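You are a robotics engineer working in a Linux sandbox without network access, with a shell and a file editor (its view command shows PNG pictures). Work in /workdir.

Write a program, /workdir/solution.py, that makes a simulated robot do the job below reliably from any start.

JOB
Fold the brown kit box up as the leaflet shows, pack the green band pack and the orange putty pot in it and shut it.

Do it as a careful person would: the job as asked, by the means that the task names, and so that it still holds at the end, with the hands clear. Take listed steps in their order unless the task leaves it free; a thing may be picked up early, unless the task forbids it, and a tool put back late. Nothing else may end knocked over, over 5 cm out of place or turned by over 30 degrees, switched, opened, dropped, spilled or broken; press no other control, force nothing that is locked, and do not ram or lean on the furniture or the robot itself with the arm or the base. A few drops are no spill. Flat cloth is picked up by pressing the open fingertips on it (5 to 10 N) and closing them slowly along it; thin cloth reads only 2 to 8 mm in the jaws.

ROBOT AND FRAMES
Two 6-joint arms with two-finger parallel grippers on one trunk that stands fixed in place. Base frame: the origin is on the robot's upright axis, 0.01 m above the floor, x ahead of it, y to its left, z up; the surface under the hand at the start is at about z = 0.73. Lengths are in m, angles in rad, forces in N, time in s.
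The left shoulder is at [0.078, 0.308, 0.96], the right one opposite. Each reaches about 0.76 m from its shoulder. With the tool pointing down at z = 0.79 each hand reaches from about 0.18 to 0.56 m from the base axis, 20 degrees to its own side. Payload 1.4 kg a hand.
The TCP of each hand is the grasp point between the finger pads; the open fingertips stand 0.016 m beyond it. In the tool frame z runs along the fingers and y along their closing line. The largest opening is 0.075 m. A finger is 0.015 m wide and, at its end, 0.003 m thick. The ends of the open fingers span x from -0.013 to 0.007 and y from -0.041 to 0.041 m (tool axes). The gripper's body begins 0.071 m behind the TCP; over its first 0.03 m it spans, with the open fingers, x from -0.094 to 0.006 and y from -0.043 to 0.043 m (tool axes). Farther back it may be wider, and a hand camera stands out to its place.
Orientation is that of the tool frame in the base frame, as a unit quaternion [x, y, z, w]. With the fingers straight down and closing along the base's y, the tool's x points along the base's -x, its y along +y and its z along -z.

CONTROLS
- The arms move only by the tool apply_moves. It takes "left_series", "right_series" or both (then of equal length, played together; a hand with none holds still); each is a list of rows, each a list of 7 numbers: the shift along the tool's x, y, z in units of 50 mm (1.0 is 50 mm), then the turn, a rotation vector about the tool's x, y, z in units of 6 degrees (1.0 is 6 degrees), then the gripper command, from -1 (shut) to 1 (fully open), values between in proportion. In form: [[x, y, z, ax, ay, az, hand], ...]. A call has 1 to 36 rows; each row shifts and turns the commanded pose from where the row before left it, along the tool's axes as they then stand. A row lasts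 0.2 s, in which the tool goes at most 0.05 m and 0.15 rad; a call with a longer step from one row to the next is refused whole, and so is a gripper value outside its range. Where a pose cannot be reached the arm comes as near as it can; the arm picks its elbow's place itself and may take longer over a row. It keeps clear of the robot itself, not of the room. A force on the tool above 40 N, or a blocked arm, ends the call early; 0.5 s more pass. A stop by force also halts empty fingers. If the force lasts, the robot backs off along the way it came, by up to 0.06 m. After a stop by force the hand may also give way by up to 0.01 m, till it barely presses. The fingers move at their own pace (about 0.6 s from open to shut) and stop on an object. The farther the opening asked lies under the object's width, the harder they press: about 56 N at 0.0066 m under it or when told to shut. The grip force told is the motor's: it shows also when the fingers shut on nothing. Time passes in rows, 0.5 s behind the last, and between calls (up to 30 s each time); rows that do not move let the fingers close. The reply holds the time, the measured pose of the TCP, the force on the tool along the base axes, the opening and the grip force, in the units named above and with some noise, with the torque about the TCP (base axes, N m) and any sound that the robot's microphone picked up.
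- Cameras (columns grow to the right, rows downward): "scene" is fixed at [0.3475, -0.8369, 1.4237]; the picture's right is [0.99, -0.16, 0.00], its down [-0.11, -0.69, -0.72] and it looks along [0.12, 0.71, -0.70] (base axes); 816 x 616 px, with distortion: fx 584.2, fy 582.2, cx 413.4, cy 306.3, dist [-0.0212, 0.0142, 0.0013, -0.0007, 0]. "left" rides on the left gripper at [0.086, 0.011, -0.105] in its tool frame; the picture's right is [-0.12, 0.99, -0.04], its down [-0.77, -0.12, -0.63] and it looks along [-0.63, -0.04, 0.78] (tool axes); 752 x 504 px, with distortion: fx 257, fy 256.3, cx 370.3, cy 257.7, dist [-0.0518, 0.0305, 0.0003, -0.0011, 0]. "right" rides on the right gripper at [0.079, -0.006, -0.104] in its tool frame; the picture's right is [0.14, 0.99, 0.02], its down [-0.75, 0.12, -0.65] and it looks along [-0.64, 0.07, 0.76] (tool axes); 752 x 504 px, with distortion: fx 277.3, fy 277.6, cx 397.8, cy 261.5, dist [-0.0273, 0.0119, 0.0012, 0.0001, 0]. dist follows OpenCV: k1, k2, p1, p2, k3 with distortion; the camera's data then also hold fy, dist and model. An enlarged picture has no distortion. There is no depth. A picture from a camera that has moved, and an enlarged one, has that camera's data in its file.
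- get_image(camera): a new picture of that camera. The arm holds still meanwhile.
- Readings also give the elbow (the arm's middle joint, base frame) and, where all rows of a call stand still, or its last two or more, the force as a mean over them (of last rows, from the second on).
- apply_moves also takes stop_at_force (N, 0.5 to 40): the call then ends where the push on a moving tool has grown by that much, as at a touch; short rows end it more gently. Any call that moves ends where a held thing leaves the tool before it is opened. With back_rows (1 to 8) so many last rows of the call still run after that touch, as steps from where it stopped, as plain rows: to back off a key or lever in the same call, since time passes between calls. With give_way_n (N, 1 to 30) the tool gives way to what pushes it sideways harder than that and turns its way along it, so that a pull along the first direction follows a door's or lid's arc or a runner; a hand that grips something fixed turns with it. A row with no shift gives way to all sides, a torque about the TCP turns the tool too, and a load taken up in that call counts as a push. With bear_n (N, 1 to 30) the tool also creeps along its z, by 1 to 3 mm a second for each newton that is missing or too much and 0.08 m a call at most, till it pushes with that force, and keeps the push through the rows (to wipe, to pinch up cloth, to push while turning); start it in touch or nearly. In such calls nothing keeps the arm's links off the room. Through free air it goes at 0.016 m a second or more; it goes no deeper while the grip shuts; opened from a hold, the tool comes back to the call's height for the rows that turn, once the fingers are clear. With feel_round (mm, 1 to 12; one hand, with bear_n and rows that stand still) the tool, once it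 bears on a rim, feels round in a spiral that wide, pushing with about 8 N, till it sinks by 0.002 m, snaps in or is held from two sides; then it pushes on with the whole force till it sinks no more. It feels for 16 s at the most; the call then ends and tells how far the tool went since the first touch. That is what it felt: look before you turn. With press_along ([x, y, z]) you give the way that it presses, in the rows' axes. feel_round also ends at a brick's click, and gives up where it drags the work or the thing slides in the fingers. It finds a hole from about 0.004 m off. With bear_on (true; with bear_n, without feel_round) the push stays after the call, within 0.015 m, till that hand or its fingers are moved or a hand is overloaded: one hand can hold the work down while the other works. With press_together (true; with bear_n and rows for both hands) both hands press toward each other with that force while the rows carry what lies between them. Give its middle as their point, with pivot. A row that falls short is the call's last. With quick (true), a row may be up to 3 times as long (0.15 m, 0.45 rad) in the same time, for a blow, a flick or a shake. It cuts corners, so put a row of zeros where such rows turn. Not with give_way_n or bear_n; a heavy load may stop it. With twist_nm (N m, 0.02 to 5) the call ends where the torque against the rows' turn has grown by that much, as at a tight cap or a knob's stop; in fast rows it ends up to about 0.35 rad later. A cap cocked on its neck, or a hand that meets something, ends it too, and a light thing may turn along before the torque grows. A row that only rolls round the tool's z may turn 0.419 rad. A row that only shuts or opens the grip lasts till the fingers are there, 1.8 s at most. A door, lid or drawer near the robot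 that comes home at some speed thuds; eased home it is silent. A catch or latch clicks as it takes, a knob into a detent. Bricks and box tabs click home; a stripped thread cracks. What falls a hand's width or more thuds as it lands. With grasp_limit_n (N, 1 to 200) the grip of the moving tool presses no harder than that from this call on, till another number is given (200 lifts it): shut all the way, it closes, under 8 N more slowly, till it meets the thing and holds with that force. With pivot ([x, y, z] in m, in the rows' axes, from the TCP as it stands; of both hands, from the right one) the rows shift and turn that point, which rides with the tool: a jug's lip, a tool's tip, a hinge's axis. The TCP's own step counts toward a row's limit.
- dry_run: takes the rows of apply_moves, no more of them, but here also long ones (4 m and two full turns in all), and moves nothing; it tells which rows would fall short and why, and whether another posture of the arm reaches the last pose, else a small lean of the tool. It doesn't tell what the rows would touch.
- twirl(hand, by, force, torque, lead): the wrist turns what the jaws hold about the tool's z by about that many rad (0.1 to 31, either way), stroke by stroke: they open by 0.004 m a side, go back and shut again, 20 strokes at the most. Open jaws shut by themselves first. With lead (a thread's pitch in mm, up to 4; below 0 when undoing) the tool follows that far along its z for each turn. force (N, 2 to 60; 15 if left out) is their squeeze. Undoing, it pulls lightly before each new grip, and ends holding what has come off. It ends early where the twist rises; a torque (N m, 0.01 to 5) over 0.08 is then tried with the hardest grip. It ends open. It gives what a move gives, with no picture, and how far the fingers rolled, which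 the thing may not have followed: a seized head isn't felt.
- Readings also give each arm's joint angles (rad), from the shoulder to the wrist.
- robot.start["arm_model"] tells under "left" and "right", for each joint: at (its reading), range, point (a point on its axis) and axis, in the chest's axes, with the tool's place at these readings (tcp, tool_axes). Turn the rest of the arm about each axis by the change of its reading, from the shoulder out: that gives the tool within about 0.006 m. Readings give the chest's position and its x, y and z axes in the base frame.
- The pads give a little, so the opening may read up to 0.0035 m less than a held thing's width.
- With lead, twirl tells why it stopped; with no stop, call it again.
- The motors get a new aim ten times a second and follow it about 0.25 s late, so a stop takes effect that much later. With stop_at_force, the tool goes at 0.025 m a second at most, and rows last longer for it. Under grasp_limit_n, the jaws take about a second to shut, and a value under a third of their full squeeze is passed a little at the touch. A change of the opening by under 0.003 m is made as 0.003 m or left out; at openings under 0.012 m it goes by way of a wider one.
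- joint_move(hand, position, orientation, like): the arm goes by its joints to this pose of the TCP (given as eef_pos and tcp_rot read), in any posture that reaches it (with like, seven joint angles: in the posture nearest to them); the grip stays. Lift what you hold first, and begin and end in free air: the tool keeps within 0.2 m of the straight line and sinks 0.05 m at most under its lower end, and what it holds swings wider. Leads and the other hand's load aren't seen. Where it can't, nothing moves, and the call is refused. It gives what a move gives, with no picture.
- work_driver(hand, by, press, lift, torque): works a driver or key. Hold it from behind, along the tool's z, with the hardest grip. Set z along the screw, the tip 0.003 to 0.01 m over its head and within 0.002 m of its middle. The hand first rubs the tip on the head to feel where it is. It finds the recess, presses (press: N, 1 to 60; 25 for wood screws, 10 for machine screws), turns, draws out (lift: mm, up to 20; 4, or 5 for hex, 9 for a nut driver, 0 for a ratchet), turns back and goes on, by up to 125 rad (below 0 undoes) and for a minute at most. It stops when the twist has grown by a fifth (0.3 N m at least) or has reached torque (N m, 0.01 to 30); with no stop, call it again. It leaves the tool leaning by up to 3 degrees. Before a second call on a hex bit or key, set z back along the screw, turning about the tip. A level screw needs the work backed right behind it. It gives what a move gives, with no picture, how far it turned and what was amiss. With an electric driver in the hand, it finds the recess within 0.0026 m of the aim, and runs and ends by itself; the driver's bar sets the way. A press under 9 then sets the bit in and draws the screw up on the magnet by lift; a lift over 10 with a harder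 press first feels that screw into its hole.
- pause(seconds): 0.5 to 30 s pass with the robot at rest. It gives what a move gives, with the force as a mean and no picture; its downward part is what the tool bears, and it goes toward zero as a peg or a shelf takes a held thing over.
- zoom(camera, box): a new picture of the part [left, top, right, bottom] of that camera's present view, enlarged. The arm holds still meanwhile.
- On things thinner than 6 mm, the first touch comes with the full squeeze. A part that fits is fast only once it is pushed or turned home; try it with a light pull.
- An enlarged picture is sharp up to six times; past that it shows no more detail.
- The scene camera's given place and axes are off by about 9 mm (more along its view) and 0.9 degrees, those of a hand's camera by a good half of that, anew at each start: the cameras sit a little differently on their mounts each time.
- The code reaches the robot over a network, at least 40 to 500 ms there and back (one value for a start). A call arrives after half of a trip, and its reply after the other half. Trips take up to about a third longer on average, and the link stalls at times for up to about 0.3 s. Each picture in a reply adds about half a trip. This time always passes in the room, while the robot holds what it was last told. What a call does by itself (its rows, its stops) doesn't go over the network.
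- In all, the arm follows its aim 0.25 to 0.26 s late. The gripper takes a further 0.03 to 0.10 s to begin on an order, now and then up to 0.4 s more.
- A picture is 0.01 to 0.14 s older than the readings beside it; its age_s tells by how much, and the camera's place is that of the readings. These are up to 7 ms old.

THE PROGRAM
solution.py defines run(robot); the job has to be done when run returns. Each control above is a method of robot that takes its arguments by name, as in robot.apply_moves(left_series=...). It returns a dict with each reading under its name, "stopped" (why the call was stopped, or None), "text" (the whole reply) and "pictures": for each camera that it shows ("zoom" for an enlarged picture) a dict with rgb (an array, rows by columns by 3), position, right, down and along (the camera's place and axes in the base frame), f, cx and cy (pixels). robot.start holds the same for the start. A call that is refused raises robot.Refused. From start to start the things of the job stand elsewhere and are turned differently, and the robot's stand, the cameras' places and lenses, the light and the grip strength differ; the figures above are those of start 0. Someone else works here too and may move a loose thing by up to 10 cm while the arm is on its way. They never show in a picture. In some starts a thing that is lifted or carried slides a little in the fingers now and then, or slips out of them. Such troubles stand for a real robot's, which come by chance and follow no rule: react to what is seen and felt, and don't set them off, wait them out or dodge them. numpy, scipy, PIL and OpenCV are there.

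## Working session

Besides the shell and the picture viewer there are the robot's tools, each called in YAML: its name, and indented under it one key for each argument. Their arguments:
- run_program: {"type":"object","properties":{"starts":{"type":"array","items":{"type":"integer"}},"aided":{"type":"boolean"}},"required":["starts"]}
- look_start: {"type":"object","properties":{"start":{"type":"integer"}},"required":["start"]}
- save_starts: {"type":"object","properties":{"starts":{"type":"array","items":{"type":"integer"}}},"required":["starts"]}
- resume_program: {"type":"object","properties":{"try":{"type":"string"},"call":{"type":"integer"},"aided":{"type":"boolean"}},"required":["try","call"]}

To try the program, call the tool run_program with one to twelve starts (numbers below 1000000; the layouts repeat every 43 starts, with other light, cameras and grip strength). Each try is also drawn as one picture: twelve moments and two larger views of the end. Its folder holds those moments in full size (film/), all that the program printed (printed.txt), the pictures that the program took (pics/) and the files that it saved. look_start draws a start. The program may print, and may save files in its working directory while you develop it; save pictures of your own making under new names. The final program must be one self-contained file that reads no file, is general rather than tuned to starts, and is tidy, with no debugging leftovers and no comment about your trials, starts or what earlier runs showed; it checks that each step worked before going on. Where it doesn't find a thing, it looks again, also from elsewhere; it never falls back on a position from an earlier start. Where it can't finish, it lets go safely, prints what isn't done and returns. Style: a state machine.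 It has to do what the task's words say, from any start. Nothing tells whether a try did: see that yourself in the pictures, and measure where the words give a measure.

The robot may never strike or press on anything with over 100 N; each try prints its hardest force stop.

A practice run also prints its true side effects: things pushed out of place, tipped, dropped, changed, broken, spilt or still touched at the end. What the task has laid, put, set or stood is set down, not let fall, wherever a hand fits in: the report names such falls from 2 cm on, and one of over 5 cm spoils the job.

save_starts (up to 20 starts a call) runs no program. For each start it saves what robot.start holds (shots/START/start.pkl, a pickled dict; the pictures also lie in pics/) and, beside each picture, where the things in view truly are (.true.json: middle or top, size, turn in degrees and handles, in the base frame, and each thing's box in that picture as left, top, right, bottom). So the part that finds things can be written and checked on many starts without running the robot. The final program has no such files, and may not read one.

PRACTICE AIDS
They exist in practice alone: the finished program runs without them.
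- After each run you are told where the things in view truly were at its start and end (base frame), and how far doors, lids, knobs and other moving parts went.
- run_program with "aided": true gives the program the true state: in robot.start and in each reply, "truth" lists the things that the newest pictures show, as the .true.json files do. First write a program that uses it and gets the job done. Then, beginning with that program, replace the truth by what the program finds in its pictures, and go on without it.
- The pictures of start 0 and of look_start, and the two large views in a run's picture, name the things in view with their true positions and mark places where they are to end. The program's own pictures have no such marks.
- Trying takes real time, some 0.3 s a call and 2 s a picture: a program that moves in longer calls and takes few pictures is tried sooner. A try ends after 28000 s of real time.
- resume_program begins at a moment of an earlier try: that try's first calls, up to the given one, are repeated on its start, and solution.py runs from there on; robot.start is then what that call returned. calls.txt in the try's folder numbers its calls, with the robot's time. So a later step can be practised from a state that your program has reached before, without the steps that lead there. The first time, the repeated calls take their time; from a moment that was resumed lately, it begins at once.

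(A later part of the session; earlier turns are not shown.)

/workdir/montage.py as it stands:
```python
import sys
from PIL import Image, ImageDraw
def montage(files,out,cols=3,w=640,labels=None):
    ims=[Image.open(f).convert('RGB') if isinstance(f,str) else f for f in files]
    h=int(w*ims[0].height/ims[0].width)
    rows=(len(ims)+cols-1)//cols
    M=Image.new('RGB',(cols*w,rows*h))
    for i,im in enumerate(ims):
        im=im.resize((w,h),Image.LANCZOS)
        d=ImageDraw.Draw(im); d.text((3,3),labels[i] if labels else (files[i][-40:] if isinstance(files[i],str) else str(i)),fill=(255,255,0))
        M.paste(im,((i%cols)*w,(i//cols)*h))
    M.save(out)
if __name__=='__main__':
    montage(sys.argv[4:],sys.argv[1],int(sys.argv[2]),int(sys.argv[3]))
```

View /workdir/tmp/m.png

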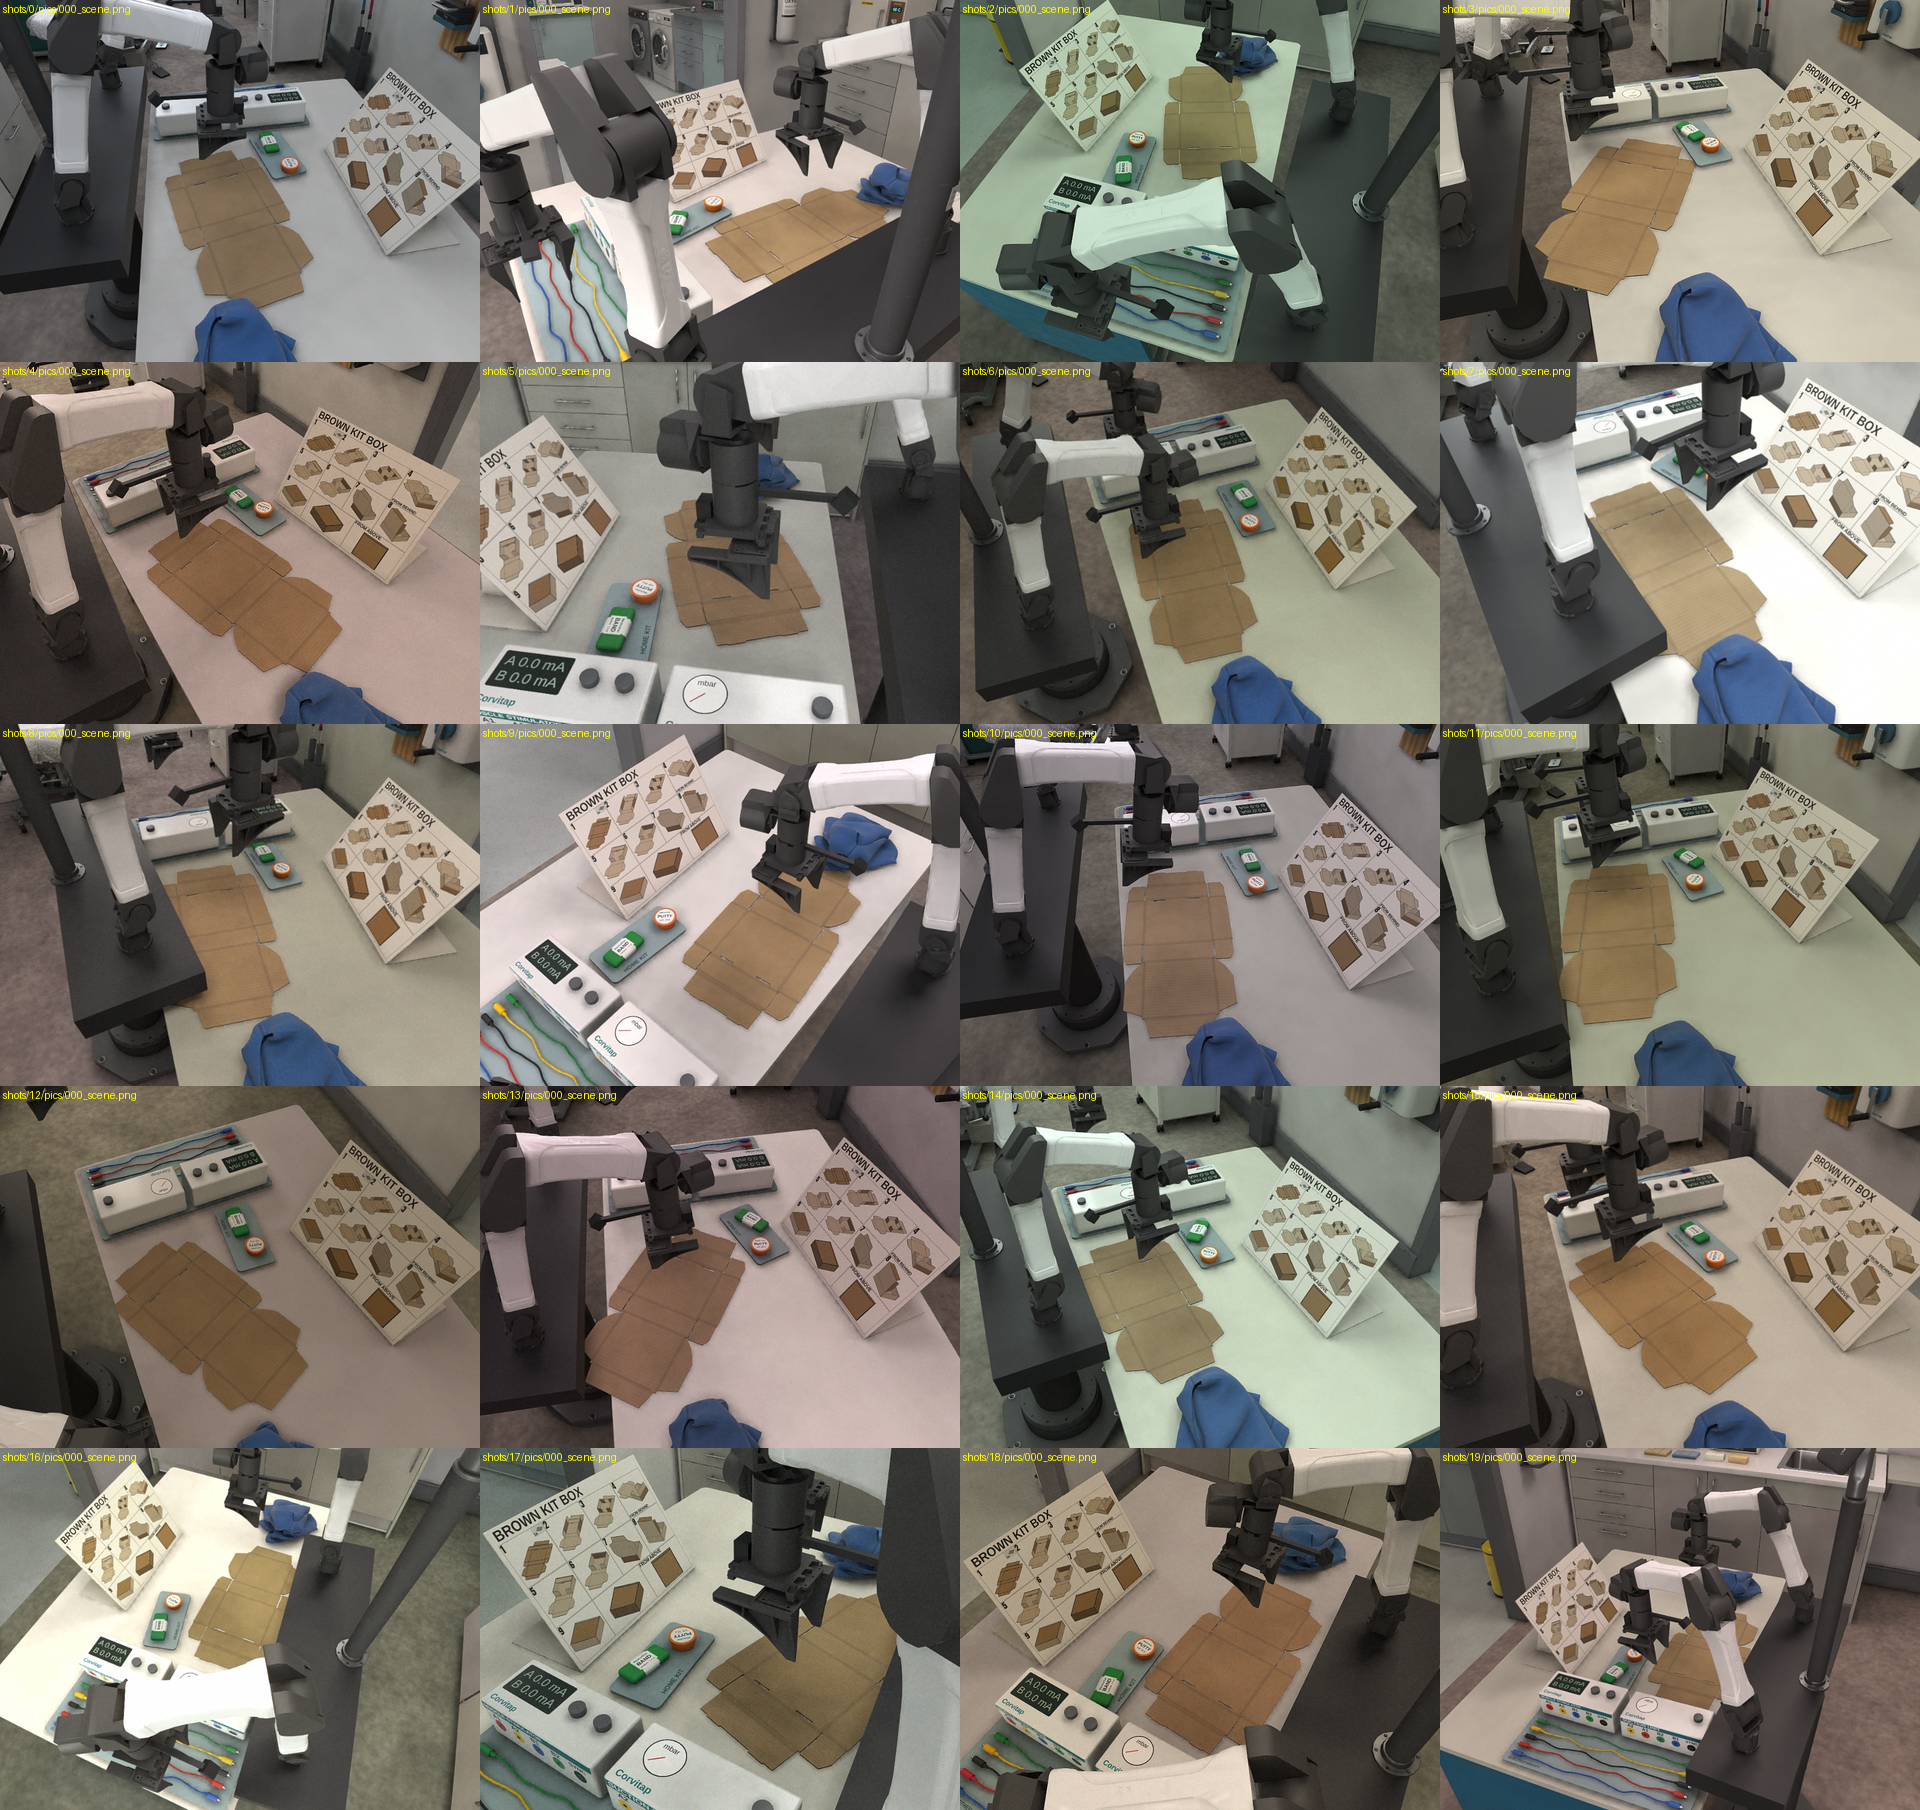

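```bash
cd /workdir; cut -c1-420 runs/003_start0/printed.txt; ls runs/003_start0/pics | grep png; python3 montage.py tmp/m.png 3 600 $(ls runs/003_start0/pics/*.png | grep -v 000_)
```

```text
4 1.04 1.4 err [-0.0017 -0.0002  0.0053] [ 0.1146  0.3438 -0.8021] [-1.2, 0.1, 1.8] [-0.002, 0.309, 0.0, 1.768, 1.072, 1.569, 0.012] None []
time_s: 1.4
left_eef_pos: [0.3721, 0.4619, 0.9403]
left_tcp_rot: [-0.005, 1.0, 0.003, -0.001]
left_ft_force: [-0.8, -0.1, -0.6]
left_torque: [0.02, 0.0, 0.03]
left_finger_gap: 0.0749
left_gripper_force: 0.1
left_joint angles: [-0.424, 0.469, 0.0, 1.4, 1.271, 1.578, -0.414]
left_elbow: [0.1869, 0.357, 1.1949]
right_eef_pos: [0.3583, -0.3002, 0.9053]
right_tcp_rot: [0.007, 1.0, 0.001, -0.003]
right_ft_force: [-1.2, 0.1, 1.8]
right_torque: [-0.01, 0.02, -0.06]
right_finger_gap: 0.0749
right_gripper_force: 0.1
right_joint angles: [-0.002, 0.309, 0.0, 1.768, 1.072, 1.569, 0.012]
right_elbow: [0.16, -0.3002, 1.2112]
right joints allow a turn about the tool's z of: [2.094, -2.094]
chest position: [-0.0001, 0.0002, 0.9599]
chest axes: [[1.0, 0.0, 0.0], [0.0, 1.0, 0.0], [0.0, 0.0, 1.0]] ['stopped', 'text', 'time_s', 'left_eef_pos', 'left_tcp_rot', 'left_ft_force', 'left_torque', 'left_finger_gap', 'left_gripper_force', 'left_joint angles', 'left_elbow', 'right_eef_pos', 'right_tcp_rot', 'right_ft_force', 'right_torque', 'right_finger_gap', 'right_gripper_force', 'right_joint angles', 'right_elbow', "right joints allow a turn about the t
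1 0.58 2.3 err [-0.001  -0.001   0.0038] [ 0.1146  0.3438 -0.3438] [-3.8, -0.1, -0.7] [-0.003, 0.314, 0.0, 1.768, 1.066, 1.569, 0.003] None []
1 0.58 3.2 err [-0.001  -0.001   0.0038] [ 0.1146  0.3438 -0.3438] [-3.0, -0.2, 0.2] [-0.003, 0.314, 0.0, 1.768, 1.066, 1.569, 0.003] None []
1 0.6 4.1 err [-0.001  -0.001   0.0038] [ 0.1146  0.3438 -0.3438] [-4.1, 0.4, 0.3] [-0.003, 0.314, 0.0, 1.768, 1.066, 1.569, 0.003] None []
1 0.59 5.0 err [-0.0017 -0.0007  0.0031] [ 0.1146  0.3438 -0.3438] [-4.2, -0.3, -0.8] [-0.003, 0.319, 0.0, 1.763, 1.066, 1.569, 0.003] None []
1 0.57 5.8 err [-0.0025 -0.0007  0.0024] [ 0.1146  0.3438 -0.3438] [-4.7, 0.3, 0.1] [-0.003, 0.326, 0.0, 1.758, 1.066, 1.569, 0.003] None []
1 1.1 6.7 err [-0.0012 -0.0001  0.002 ] [ 0.1146  0.3438 -0.3438] [-4.8, -0.3, 0.3] [-0.002, 0.335, 0.0, 1.745, 1.066, 1.569, 0.003] None []
1 0.64 7.6 err [-0.001  -0.0003  0.0016] [ 0.1146  0.3438 -0.3438] [-4.4, -0.1, -0.4] [-0.002, 0.342, 0.0, 1.737, 1.066, 1.569, 0.003] None []
1 0.56 8.5 err [-0.0012 -0.0007  0.0007] [ 0.1146  0.2292 -0.4584] [-5.0, 0.6, -0.4] [-0.002, 0.351, 0.0, 1.73, 1.066, 1.569, 0.003] None []
1 0.58 9.3 err [ 0.0002 -0.0001  0.0001] [ 0.1146  0.     -0.3438] [-4.2, 0.3, -0.6] [-0.002, 0.351, 0.0, 1.724, 1.066, 1.569, 0.003] None []
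1 0.53 10.2 err [ 0.0024 -0.0001  0.0001] [ 0.1146 -0.2292 -0.3438] [-4.9, 0.5, -1.4] [-0.002, 0.353, 0.0, 1.712, 1.073, 1.569, 0.003] None []
1 0.56 11.1 err [ 0.0013  0.     -0.0014] [ 0.1146 -0.1146 -0.3438] [0.3, -0.6, -0.9] [-0.002, 0.351, 0.0, 1.712, 1.077, 1.569, 0.003] None []
1 1.01 12.0 err [ 0.0012  0.0002 -0.0018] [ 0.1146  0.1146 -0.3438] [-2.1, -0.4, -2.5] [0.0, 0.351, 0.0, 1.707, 1.086, 1.569, 0.003] None []
1 0.58 12.8 err [ 0.0018  0.     -0.0013] [ 0.1146  0.1146 -0.3438] [-1.1, -0.1, -1.3] [0.0, 0.351, 0.0, 1.696, 1.096, 1.569, 0.003] None []
1 0.55 13.7 err [ 0.0011  0.     -0.0012] [0.1146 0.2292 0.    ] [2.6, 0.0, 0.1] [0.005, 0.351, 0.0, 1.696, 1.098, 1.569, 0.005] None []
1 0.57 14.6 err [ 0.001  -0.0001 -0.0012] [0.1146 0.2292 0.3438] [2.2, -0.3, -1.0] [0.01, 0.351, 0.0, 1.696, 1.098, 1.569, 0.005] None []
1 0.57 15.5 err [ 0.001  -0.0003 -0.0011] [0.1146 0.2292 0.573 ] [2.3, -0.3, -0.2] [0.016, 0.351, 0.0, 1.696, 1.098, 1.569, 0.005] None []
1 0.58 16.4 err [ 0.0012 -0.0008 -0.0011] [0.1146 0.2292 0.573 ] [1.6, -1.3, 0.3] [0.021, 0.351, 0.0, 1.696, 1.098, 1.569, 0.01] None []
1 1.13 17.2 err [ 0.001  -0.0011 -0.0007] [0.1146 0.1146 0.4584] [4.7, -1.4, 0.0] [0.026, 0.349, 0.0, 1.696, 1.1, 1.569, 0.016] None []
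6 1.32 19.2 err [ 0.0008  0.0019 -0.0014] [ 1.6521 -0.0248  0.2549] [-5.7, -2.7, -0.1] [0.279, 0.658, 0.0, 1.525, 1.185, 2.244, 0.353] None []
1 0.56 20.1 err [ 0.0005  0.0003 -0.0004] [0.7806 0.1232 0.3209] [-4.6, -1.6, 0.6] [0.279, 0.66, 0.0, 1.524, 1.192, 2.257, 0.358] None []
zoom 1.0945379734039307 ['stopped', 'text', '4.03 times; it has an f, cx and cy of its own', 'truth', 'pictures']
12 2.16 23.4 err [-0.0024 -0.0026  0.0007] [-0.82   -0.6743 -1.3041] [3.6, 0.3, -1.0] [0.398, 0.641, 0.0, 1.71, 1.143, 2.244, -1.021] None []
1 1.2 24.3 err [-0.0013 -0.0024  0.0001] [-0.7904  0.0642 -0.285 ] [3.0, 1.9, -0.3] [0.398, 0.641, 0.0, 1.71, 1.14, 2.244, -1.044] None []
zoom 0.987076997756958 ['stopped', 'text', '4.03 times; it has an f, cx and cy of its own', 'truth', 'pictures']
{'position': array([ 0.4035, -0.2899,  1.0105]), 'right': array([-0.9908, -0.1088,  0.0801]), 'down': array([-0.1121,  0.993 , -0.0379]), 'along': array([-0.0754, -0.0465, -0.9961]), 'f': 277.3, 'cx': 397.8, 'cy': 261.5, 'fy': 277.6, 'dist': array([-0.0273,  0.0119,  0.0012,  0.0001,  0.    ]), 'model': 'radial', 'age_s': 0.119}
1 0.91 26.1 err [-0.0005 -0.0016  0.0008] [-0.459  -0.2094 -0.0932] [-0.6, -1.4, -0.8] [0.4, 0.635, 0.0, 1.714, 1.133, 2.243, -1.049] None []
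1 0.6 27.0 err [-0.0005 -0.0016  0.0008] [-0.459  -0.2094 -0.0932] [-1.3, -1.5, -0.4] [0.4, 0.635, 0.0, 1.714, 1.133, 2.243, -1.049] None []
zoom 1.1922190189361572 ['stopped', 'text', '4.03 times; it has an f, cx and cy of its own', 'truth', 'pictures']
{'position': array([ 0.4036, -0.2903,  1.011 ]), 'right': array([-0.9908, -0.1123,  0.0746]), 'down': array([-0.1151,  0.9928, -0.0337]), 'along': array([-0.0704, -0.0421, -0.9966]), 'f': 277.3, 'cx': 397.8, 'cy': 261.5, 'fy': 277.6, 'dist': array([-0.0273,  0.0119,  0.0012,  0.0001,  0.    ]), 'model': 'radial', 'age_s': 0.11}
23 3.86 33.0 err [-0.0032  0.0006 -0.002 ] [0.4136 1.9071 1.3508] [3.9, 2.0, -0.6] [0.227, 0.435, 0.0, 1.766, 1.15, 2.272, 1.84] None []
1 1.21 33.9 err [-0.0018  0.0009 -0.0017] [0.2334 0.8086 0.2973] [4.5, 1.4, -1.0] [0.227, 0.433, 0.0, 1.766, 1.15, 2.272, 1.864] None []
zoom 1.0435495376586914 ['stopped', 'text', '4.03 times; it has an f, cx and cy of its own', 'truth', 'pictures']
1 0.93 35.4 err [-0.0018  0.0004 -0.0013] [0.4137 0.5701 0.1284] [4.1, 1.9, -1.3] [0.225, 0.428, 0.0, 1.772, 1.145, 2.272, 1.864] None []
1 0.62 36.3 err [-0.0018  0.0004 -0.0013] [0.4137 0.5701 0.1284] [5.2, 1.6, -0.4] [0.225, 0.428, 0.0, 1.772, 1.145, 2.272, 1.864] None []
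zoom 1.034536361694336 ['stopped', 'text', '4.03 times; it has an f, cx and cy of its own', 'truth', 'pictures']
{'stopped': None, 'text': 'right hand would fall short: row 1, 2 (row 1: joint 4, 6 at its end (1 is at the shoulder); short by 0.115 m and 0.0 rad; no clear posture reaches the last pose from here)', 'right hand would fall short': 'row 1, 2 (row 1: joint 4, 6 at its end (1 is at the shoulder); short by 0.115 m and 0.0 rad; no clear posture reaches the last pose from here)', 'truth': [{'name': 'brown kit box', 'centr
000_left.png
000_right.png
000_scene.png
025_zoom.png
029_zoom.png
030_right.png
033_zoom.png
034_right.png
038_zoom.png
041_zoom.png
```

View /workdir/tmp/m.png

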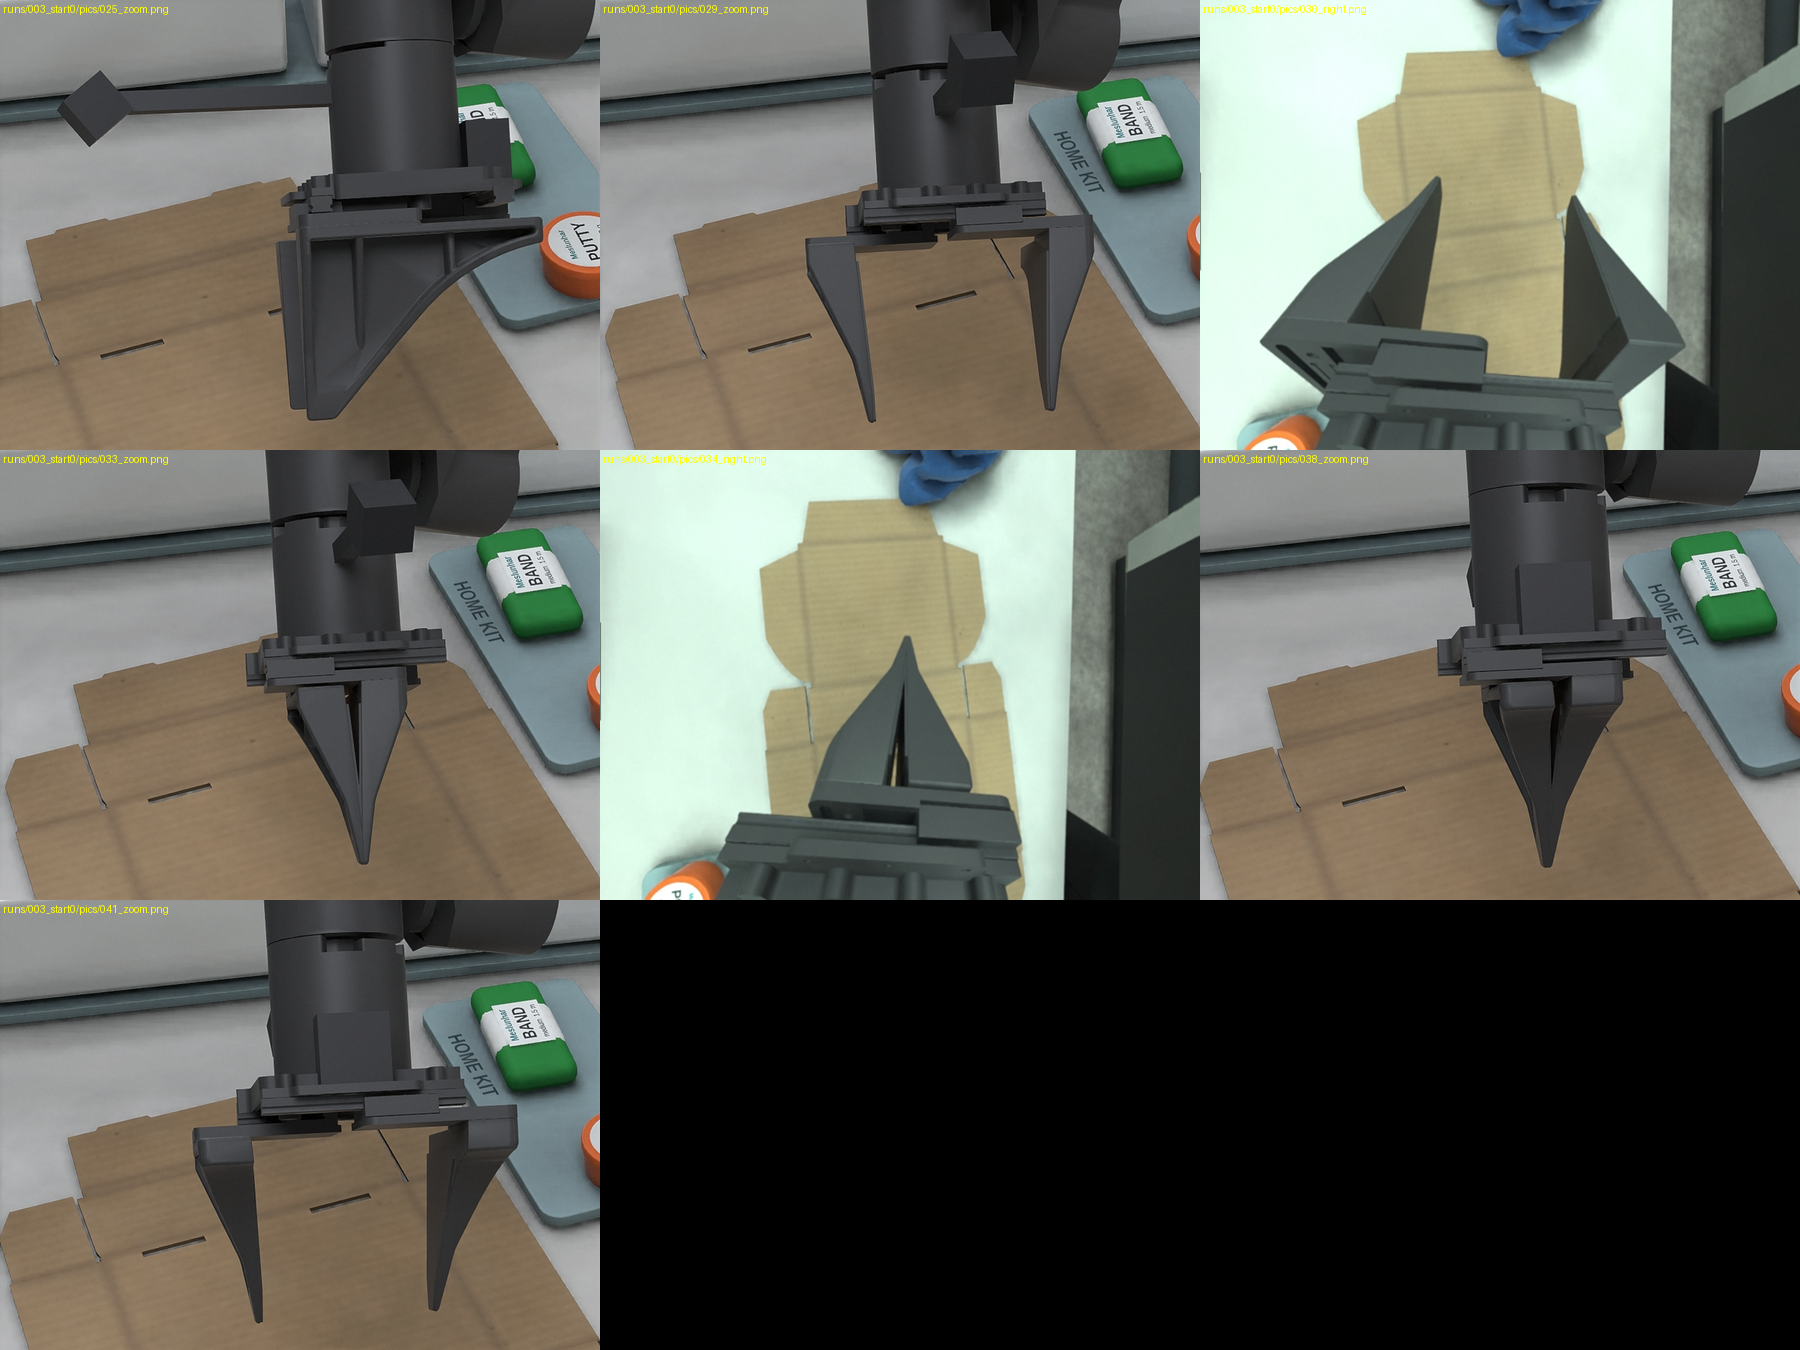

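```bash
cd /workdir; cat > tmp/rect.py <<'EOF'
import json,numpy as np,cv2
c=json.load(open('runs/001_start0/pics/006_zoom.json'));print(c)
im=cv2.imread('runs/001_start0/pics/006_zoom.png')
a=np.radians(12);R=np.array([[np.cos(a),-np.sin(a),0],[np.sin(a),np.cos(a),0],[0,0,1]])
s=3000
xs=np.arange(-.17,.17,1/s);ys=np.arange(-.36,.22,1/s)
Y,X=np.meshgrid(ys,xs)
P=np.stack([X,Y,0*X],-1)@R.T+[.387,-.178,.733]-np.array(c['position'])
u=c['cx']+c['f']*(P@c['right'])/(P@c['along']);v=c['cy']+c.get('fy',c['f'])*(P@c['down'])/(P@c['along'])
o=cv2.remap(im,u.astype('f4'),v.astype('f4'),cv2.INTER_CUBIC)
o=cv2.convertScaleAbs(o,alpha=1.5)
for y in range(-350,220,50):
    cv2.putText(o,str(y),(int((y/1000+.36)*s),12),0,.4,(0,0,255));cv2.line(o,(int((y/1000+.36)*s),0),(int((y/1000+.36)*s),25),(0,0,255))
for x in range(-150,170,50):
    cv2.putText(o,str(x),(0,int((x/1000+.17)*s)),0,.4,(0,0,255));cv2.line(o,(0,int((x/1000+.17)*s)),(25,int((x/1000+.17)*s)),(0,0,255))
cv2.imwrite('tmp/m.png',o)
EOF
python3 tmp/rect.py
```

```text
{'position': [0.3475, -0.8369, 1.4237], 'right': [0.9866, -0.163, 0.0], 'down': [-0.1133, -0.6858, -0.7189], 'along': [0.1172, 0.7093, -0.6951], 'f': 1184.7, 'cx': 414.5, 'cy': 135.1, 'age_s': 0.122}
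```

View /workdir/tmp/m.png

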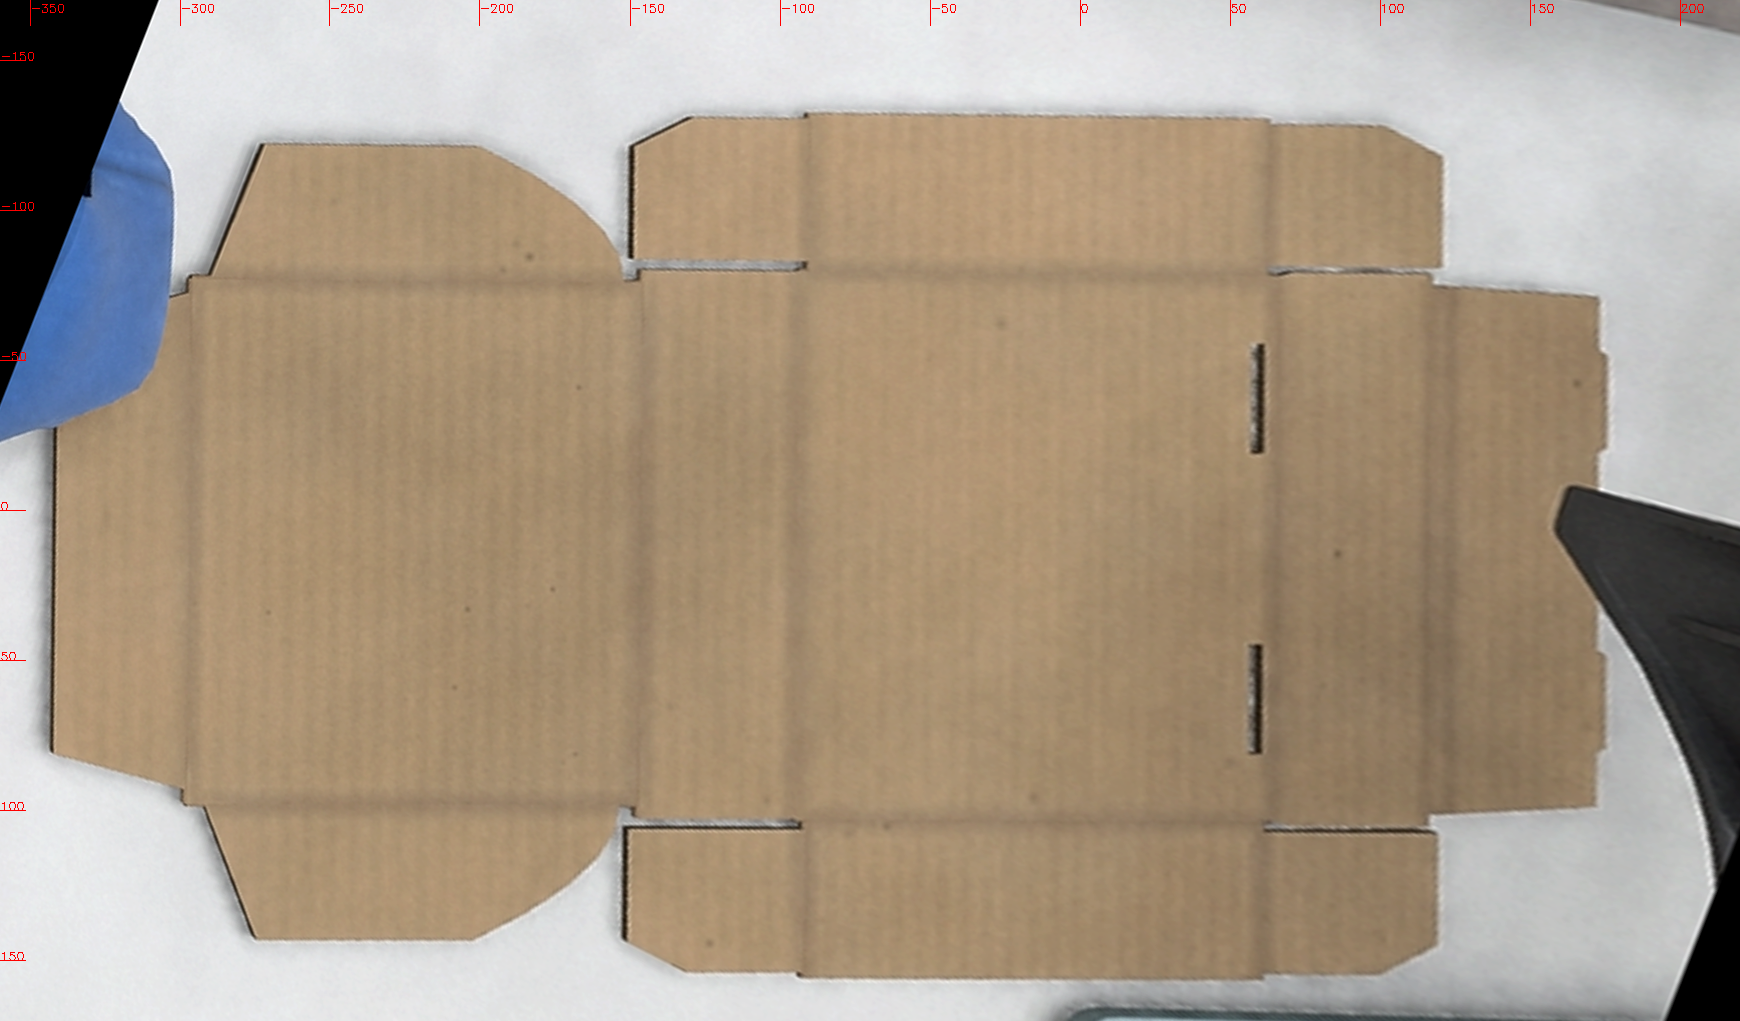

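```bash
cd /workdir; cat > tmp/h.py <<'EOF'
import numpy as np,cv2
np.set_printoptions(precision=1,suppress=True,linewidth=200)
src=np.array([(796,268),(793,820),(1279,273),(1275,825),(194,281),(188,799),(805,114),(1270,120),(800,977),(1264,979)],'f4')
dst=np.array([(-91.5,-81.5),(91.5,-81.5),(-91.5,81.5),(91.5,81.5),(-87,-287.3),(87,-287.3),(-143.5,-78),(-143.5,78),(143.5,-78),(143.5,78)],'f4')
H,_=cv2.findHomography(src[:6],dst[:6])
f=lambda p:cv2.perspectiveTransform(np.array([p],'f4'),H)[0].round(1).tolist()
for n,p in dict(ref=src,bear=[(805,118),(693,118),(633,148),(633,258),(803,261),(800,972),(686,971),(627,940),(627,829),(801,829)],fear=[(1270,125),(1385,126),(1443,156),(1443,266),(1270,266),(1264,974),(1381,974),(1438,944),(1438,833)],
 back=[(640,270),(796,270),(635,818),(796,820)],lid=[(640,281),(622,281),(191,277),(211,277),(184,804),(205,806),(618,806)],wing=[(622,265),(600,232),(560,195),(520,168),(478,146),(264,145),(212,275),(208,806),(257,938),(473,939),(520,915),(560,890),(600,853),(616,825)],
 flap=[(188,293),(54,752),(184,789)],front=[(1290,276),(1432,274),(1270,825),(1428,825)],inner=[(1434,285),(1455,286),(1598,296),(1598,350),(1607,356),(1607,447),(1598,452),(1596,652),(1605,656),(1605,746),(1596,751),(1596,806),(1430,815)],slot=[(1251,345),(1264,345),(1251,452),(1263,452),(1248,646),(1261,646),(1248,753),(1261,753)]).items():
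    print(n,np.array(f(p)).round(1).tolist())
EOF
python3 tmp/h.py; python3 - <<'EOF'
import pickle,numpy as np
np.set_printoptions(precision=4,suppress=True,linewidth=200)
from scipy.spatial.transform import Rotation as Rot
for s in [0,5,12]:
  st=pickle.load(open(f'/workdir/shots/{s}/start.pkl','rb'))
  for h in ['left','right']:
    m=st['arm_model'][h]
    P=np.array(m['point']);A=np.array(m['axis']);t=np.array(m['tcp']);X=np.array(m['tool_axes'])
    q0=np.array([0,0,0,np.pi/2,0,np.pi/2,0])
    for j in range(7):
        if j==2: continue
        R=Rot.from_rotvec(A[j]*(q0[j]-m['at'][j]))
        P[j+1:]=R.apply(P[j+1:]-P[j])+P[j];A[j+1:]=R.apply(A[j+1:]) if j<6 else A[j+1:];t=R.apply(t-P[j])+P[j];X=R.apply(X)
    print(s,h,P.round(4).tolist(),A.round(3).tolist(),t,X.round(3).tolist())
EOF
```

```text
ref [[-92.1, -81.6], [91.6, -81.2], [-91.3, 81.6], [91.5, 81.3], [-86.6, -287.2], [86.8, -287.5], [-143.5, -79.0], [-142.1, 78.2], [143.7, -78.4], [142.4, 77.9]]
bear [[-142.2, -79.0], [-142.0, -117.1], [-131.9, -137.4], [-95.1, -137.1], [-94.4, -79.3], [142.0, -78.4], [142.2, -117.0], [132.1, -137.2], [95.2, -137.5], [94.6, -78.4]]
fear [[-140.4, 78.2], [-140.2, 116.9], [-130.4, 136.4], [-93.9, 136.6], [-93.6, 78.5], [140.8, 77.9], [140.3, 117.1], [130.2, 136.1], [93.6, 135.9]]
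back [[-91.1, -134.7], [-91.4, -81.6], [91.5, -134.8], [91.6, -80.2]]
lid [[-87.5, -134.6], [-87.4, -140.8], [-88.0, -288.3], [-88.0, -281.4], [88.5, -288.8], [89.1, -281.6], [87.6, -140.6]]
wing [[-92.8, -140.8], [-103.8, -148.4], [-116.1, -162.2], [-125.0, -175.9], [-132.4, -190.3], [-132.4, -263.7], [-88.7, -281.1], [89.1, -280.6], [133.0, -263.3], [132.4, -189.6], [124.2, -173.6], [115.8, -160.1], [103.3, -146.6], [93.9, -141.2]]
flap [[-82.6, -289.3], [71.6, -333.7], [83.5, -288.9]]
front [[-90.3, 85.3], [-91.2, 132.9], [91.5, 79.6], [91.0, 132.6]]
inner [[-87.6, 133.6], [-87.3, 140.7], [-84.2, 188.5], [-66.4, 188.6], [-64.4, 191.6], [-34.3, 191.7], [-32.7, 188.7], [33.4, 188.4], [34.6, 191.4], [64.3, 191.5], [66.0, 188.5], [84.1, 188.6], [87.7, 133.2]]
slot [[-67.3, 72.3], [-67.4, 76.7], [-31.8, 72.5], [-31.9, 76.5], [32.4, 71.9], [32.4, 76.3], [67.8, 72.1], [67.8, 76.5]]
0 left [[0.06, 0.3, -0.0409], [0.08, 0.3, -0.0], [0.08, 0.3, -0.0], [0.08, 0.2999, 0.264], [0.325, 0.3, 0.3241], [0.399, 0.3, 0.3635], [0.4343, 0.3, 0.3241]] [[0.0, 0.0, -1.0], [0.0, 1.0, 0.0], [0.0, 0.0, 0.0], [0.0, 1.0, 0.0], [0.0, 1.0, 0.0], [-0.0, 0.0, 1.0], [-1.0, 0.0, -0.0]] [0.5653 0.3    0.2801] [[0.0, -0.0, -1.0], [0.0, 1.0, -0.0], [1.0, -0.0, 0.0]]
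0 right [[0.06, -0.3, -0.0409], [0.08, -0.3, 0.0], [0.08, -0.3, 0.0], [0.08, -0.3, 0.264], [0.325, -0.2999, 0.324], [0.399, -0.3, 0.3636], [0.4343, -0.3, 0.324]] [[0.0, 0.0, 1.0], [-0.0, 1.0, 0.0], [0.0, 0.0, 0.0], [-0.0, 1.0, -0.0], [-0.0, 1.0, -0.0], [0.0, 0.0, -1.0], [1.0, 0.0, -0.0]] [ 0.5653 -0.2999  0.28  ] [[0.0, -0.0, -1.0], [-0.0, 1.0, 0.0], [1.0, 0.0, -0.0]]
5 left [[0.06, 0.3, -0.0409], [0.08, 0.2999, 0.0], [0.08, 0.2999, 0.0], [0.08, 0.3, 0.2639], [0.3251, 0.3, 0.3239], [0.399, 0.2999, 0.3634], [0.4344, 0.3, 0.3239]] [[0.0, 0.0, -1.0], [0.0, 1.0, 0.0], [0.0, 0.0, 0.0], [0.0, 1.0, -0.0], [0.0, 1.0, -0.0], [0.0, -0.0, 1.0], [-1.0, 0.0, 0.0]] [0.5653 0.3    0.2799] [[-0.0, -0.0, -1.0], [0.0, 1.0, 0.0], [1.0, -0.0, -0.0]]
5 right [[0.06, -0.3, -0.0409], [0.08, -0.3, 0.0], [0.08, -0.3, 0.0], [0.0801, -0.2999, 0.264], [0.325, -0.3, 0.324], [0.399, -0.3, 0.3635], [0.4343, -0.3, 0.324]] [[0.0, 0.0, 1.0], [0.0, 1.0, 0.0], [0.0, 0.0, 0.0], [0.0, 1.0, -0.0], [0.0, 1.0, -0.0], [-0.0, 0.0, -1.0], [1.0, 0.0, -0.0]] [ 0.5654 -0.3     0.2801] [[-0.0, -0.0, -1.0], [0.0, 1.0, -0.0], [1.0, 0.0, -0.0]]
12 left [[0.06, 0.3, -0.0409], [0.08, 0.3, 0.0], [0.08, 0.3, 0.0], [0.0799, 0.3, 0.264], [0.325, 0.3, 0.324], [0.399, 0.3, 0.3635], [0.4343, 0.3, 0.324]] [[0.0, 0.0, -1.0], [0.0, 1.0, 0.0], [0.0, 0.0, 0.0], [0.0, 1.0, 0.0], [0.0, 1.0, 0.0], [-0.0, 0.0, 1.0], [-1.0, 0.0, -0.0]] [0.5652 0.3    0.28  ] [[0.0, 0.0, -1.0], [0.0, 1.0, -0.0], [1.0, -0.0, 0.0]]
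12 right [[0.06, -0.3, -0.0409], [0.08, -0.3, 0.0], [0.08, -0.3, 0.0], [0.08, -0.3, 0.264], [0.325, -0.3, 0.324], [0.3989, -0.2999, 0.3635], [0.4343, -0.3, 0.3239]] [[0.0, 0.0, 1.0], [-0.0, 1.0, 0.0], [0.0, 0.0, 0.0], [-0.0, 1.0, -0.0], [-0.0, 1.0, -0.0], [0.0, 0.0, -1.0], [1.0, -0.0, 0.0]] [ 0.5653 -0.3     0.28  ] [[0.0, -0.0, -1.0], [-0.0, 1.0, 0.0], [1.0, -0.0, 0.0]]
```

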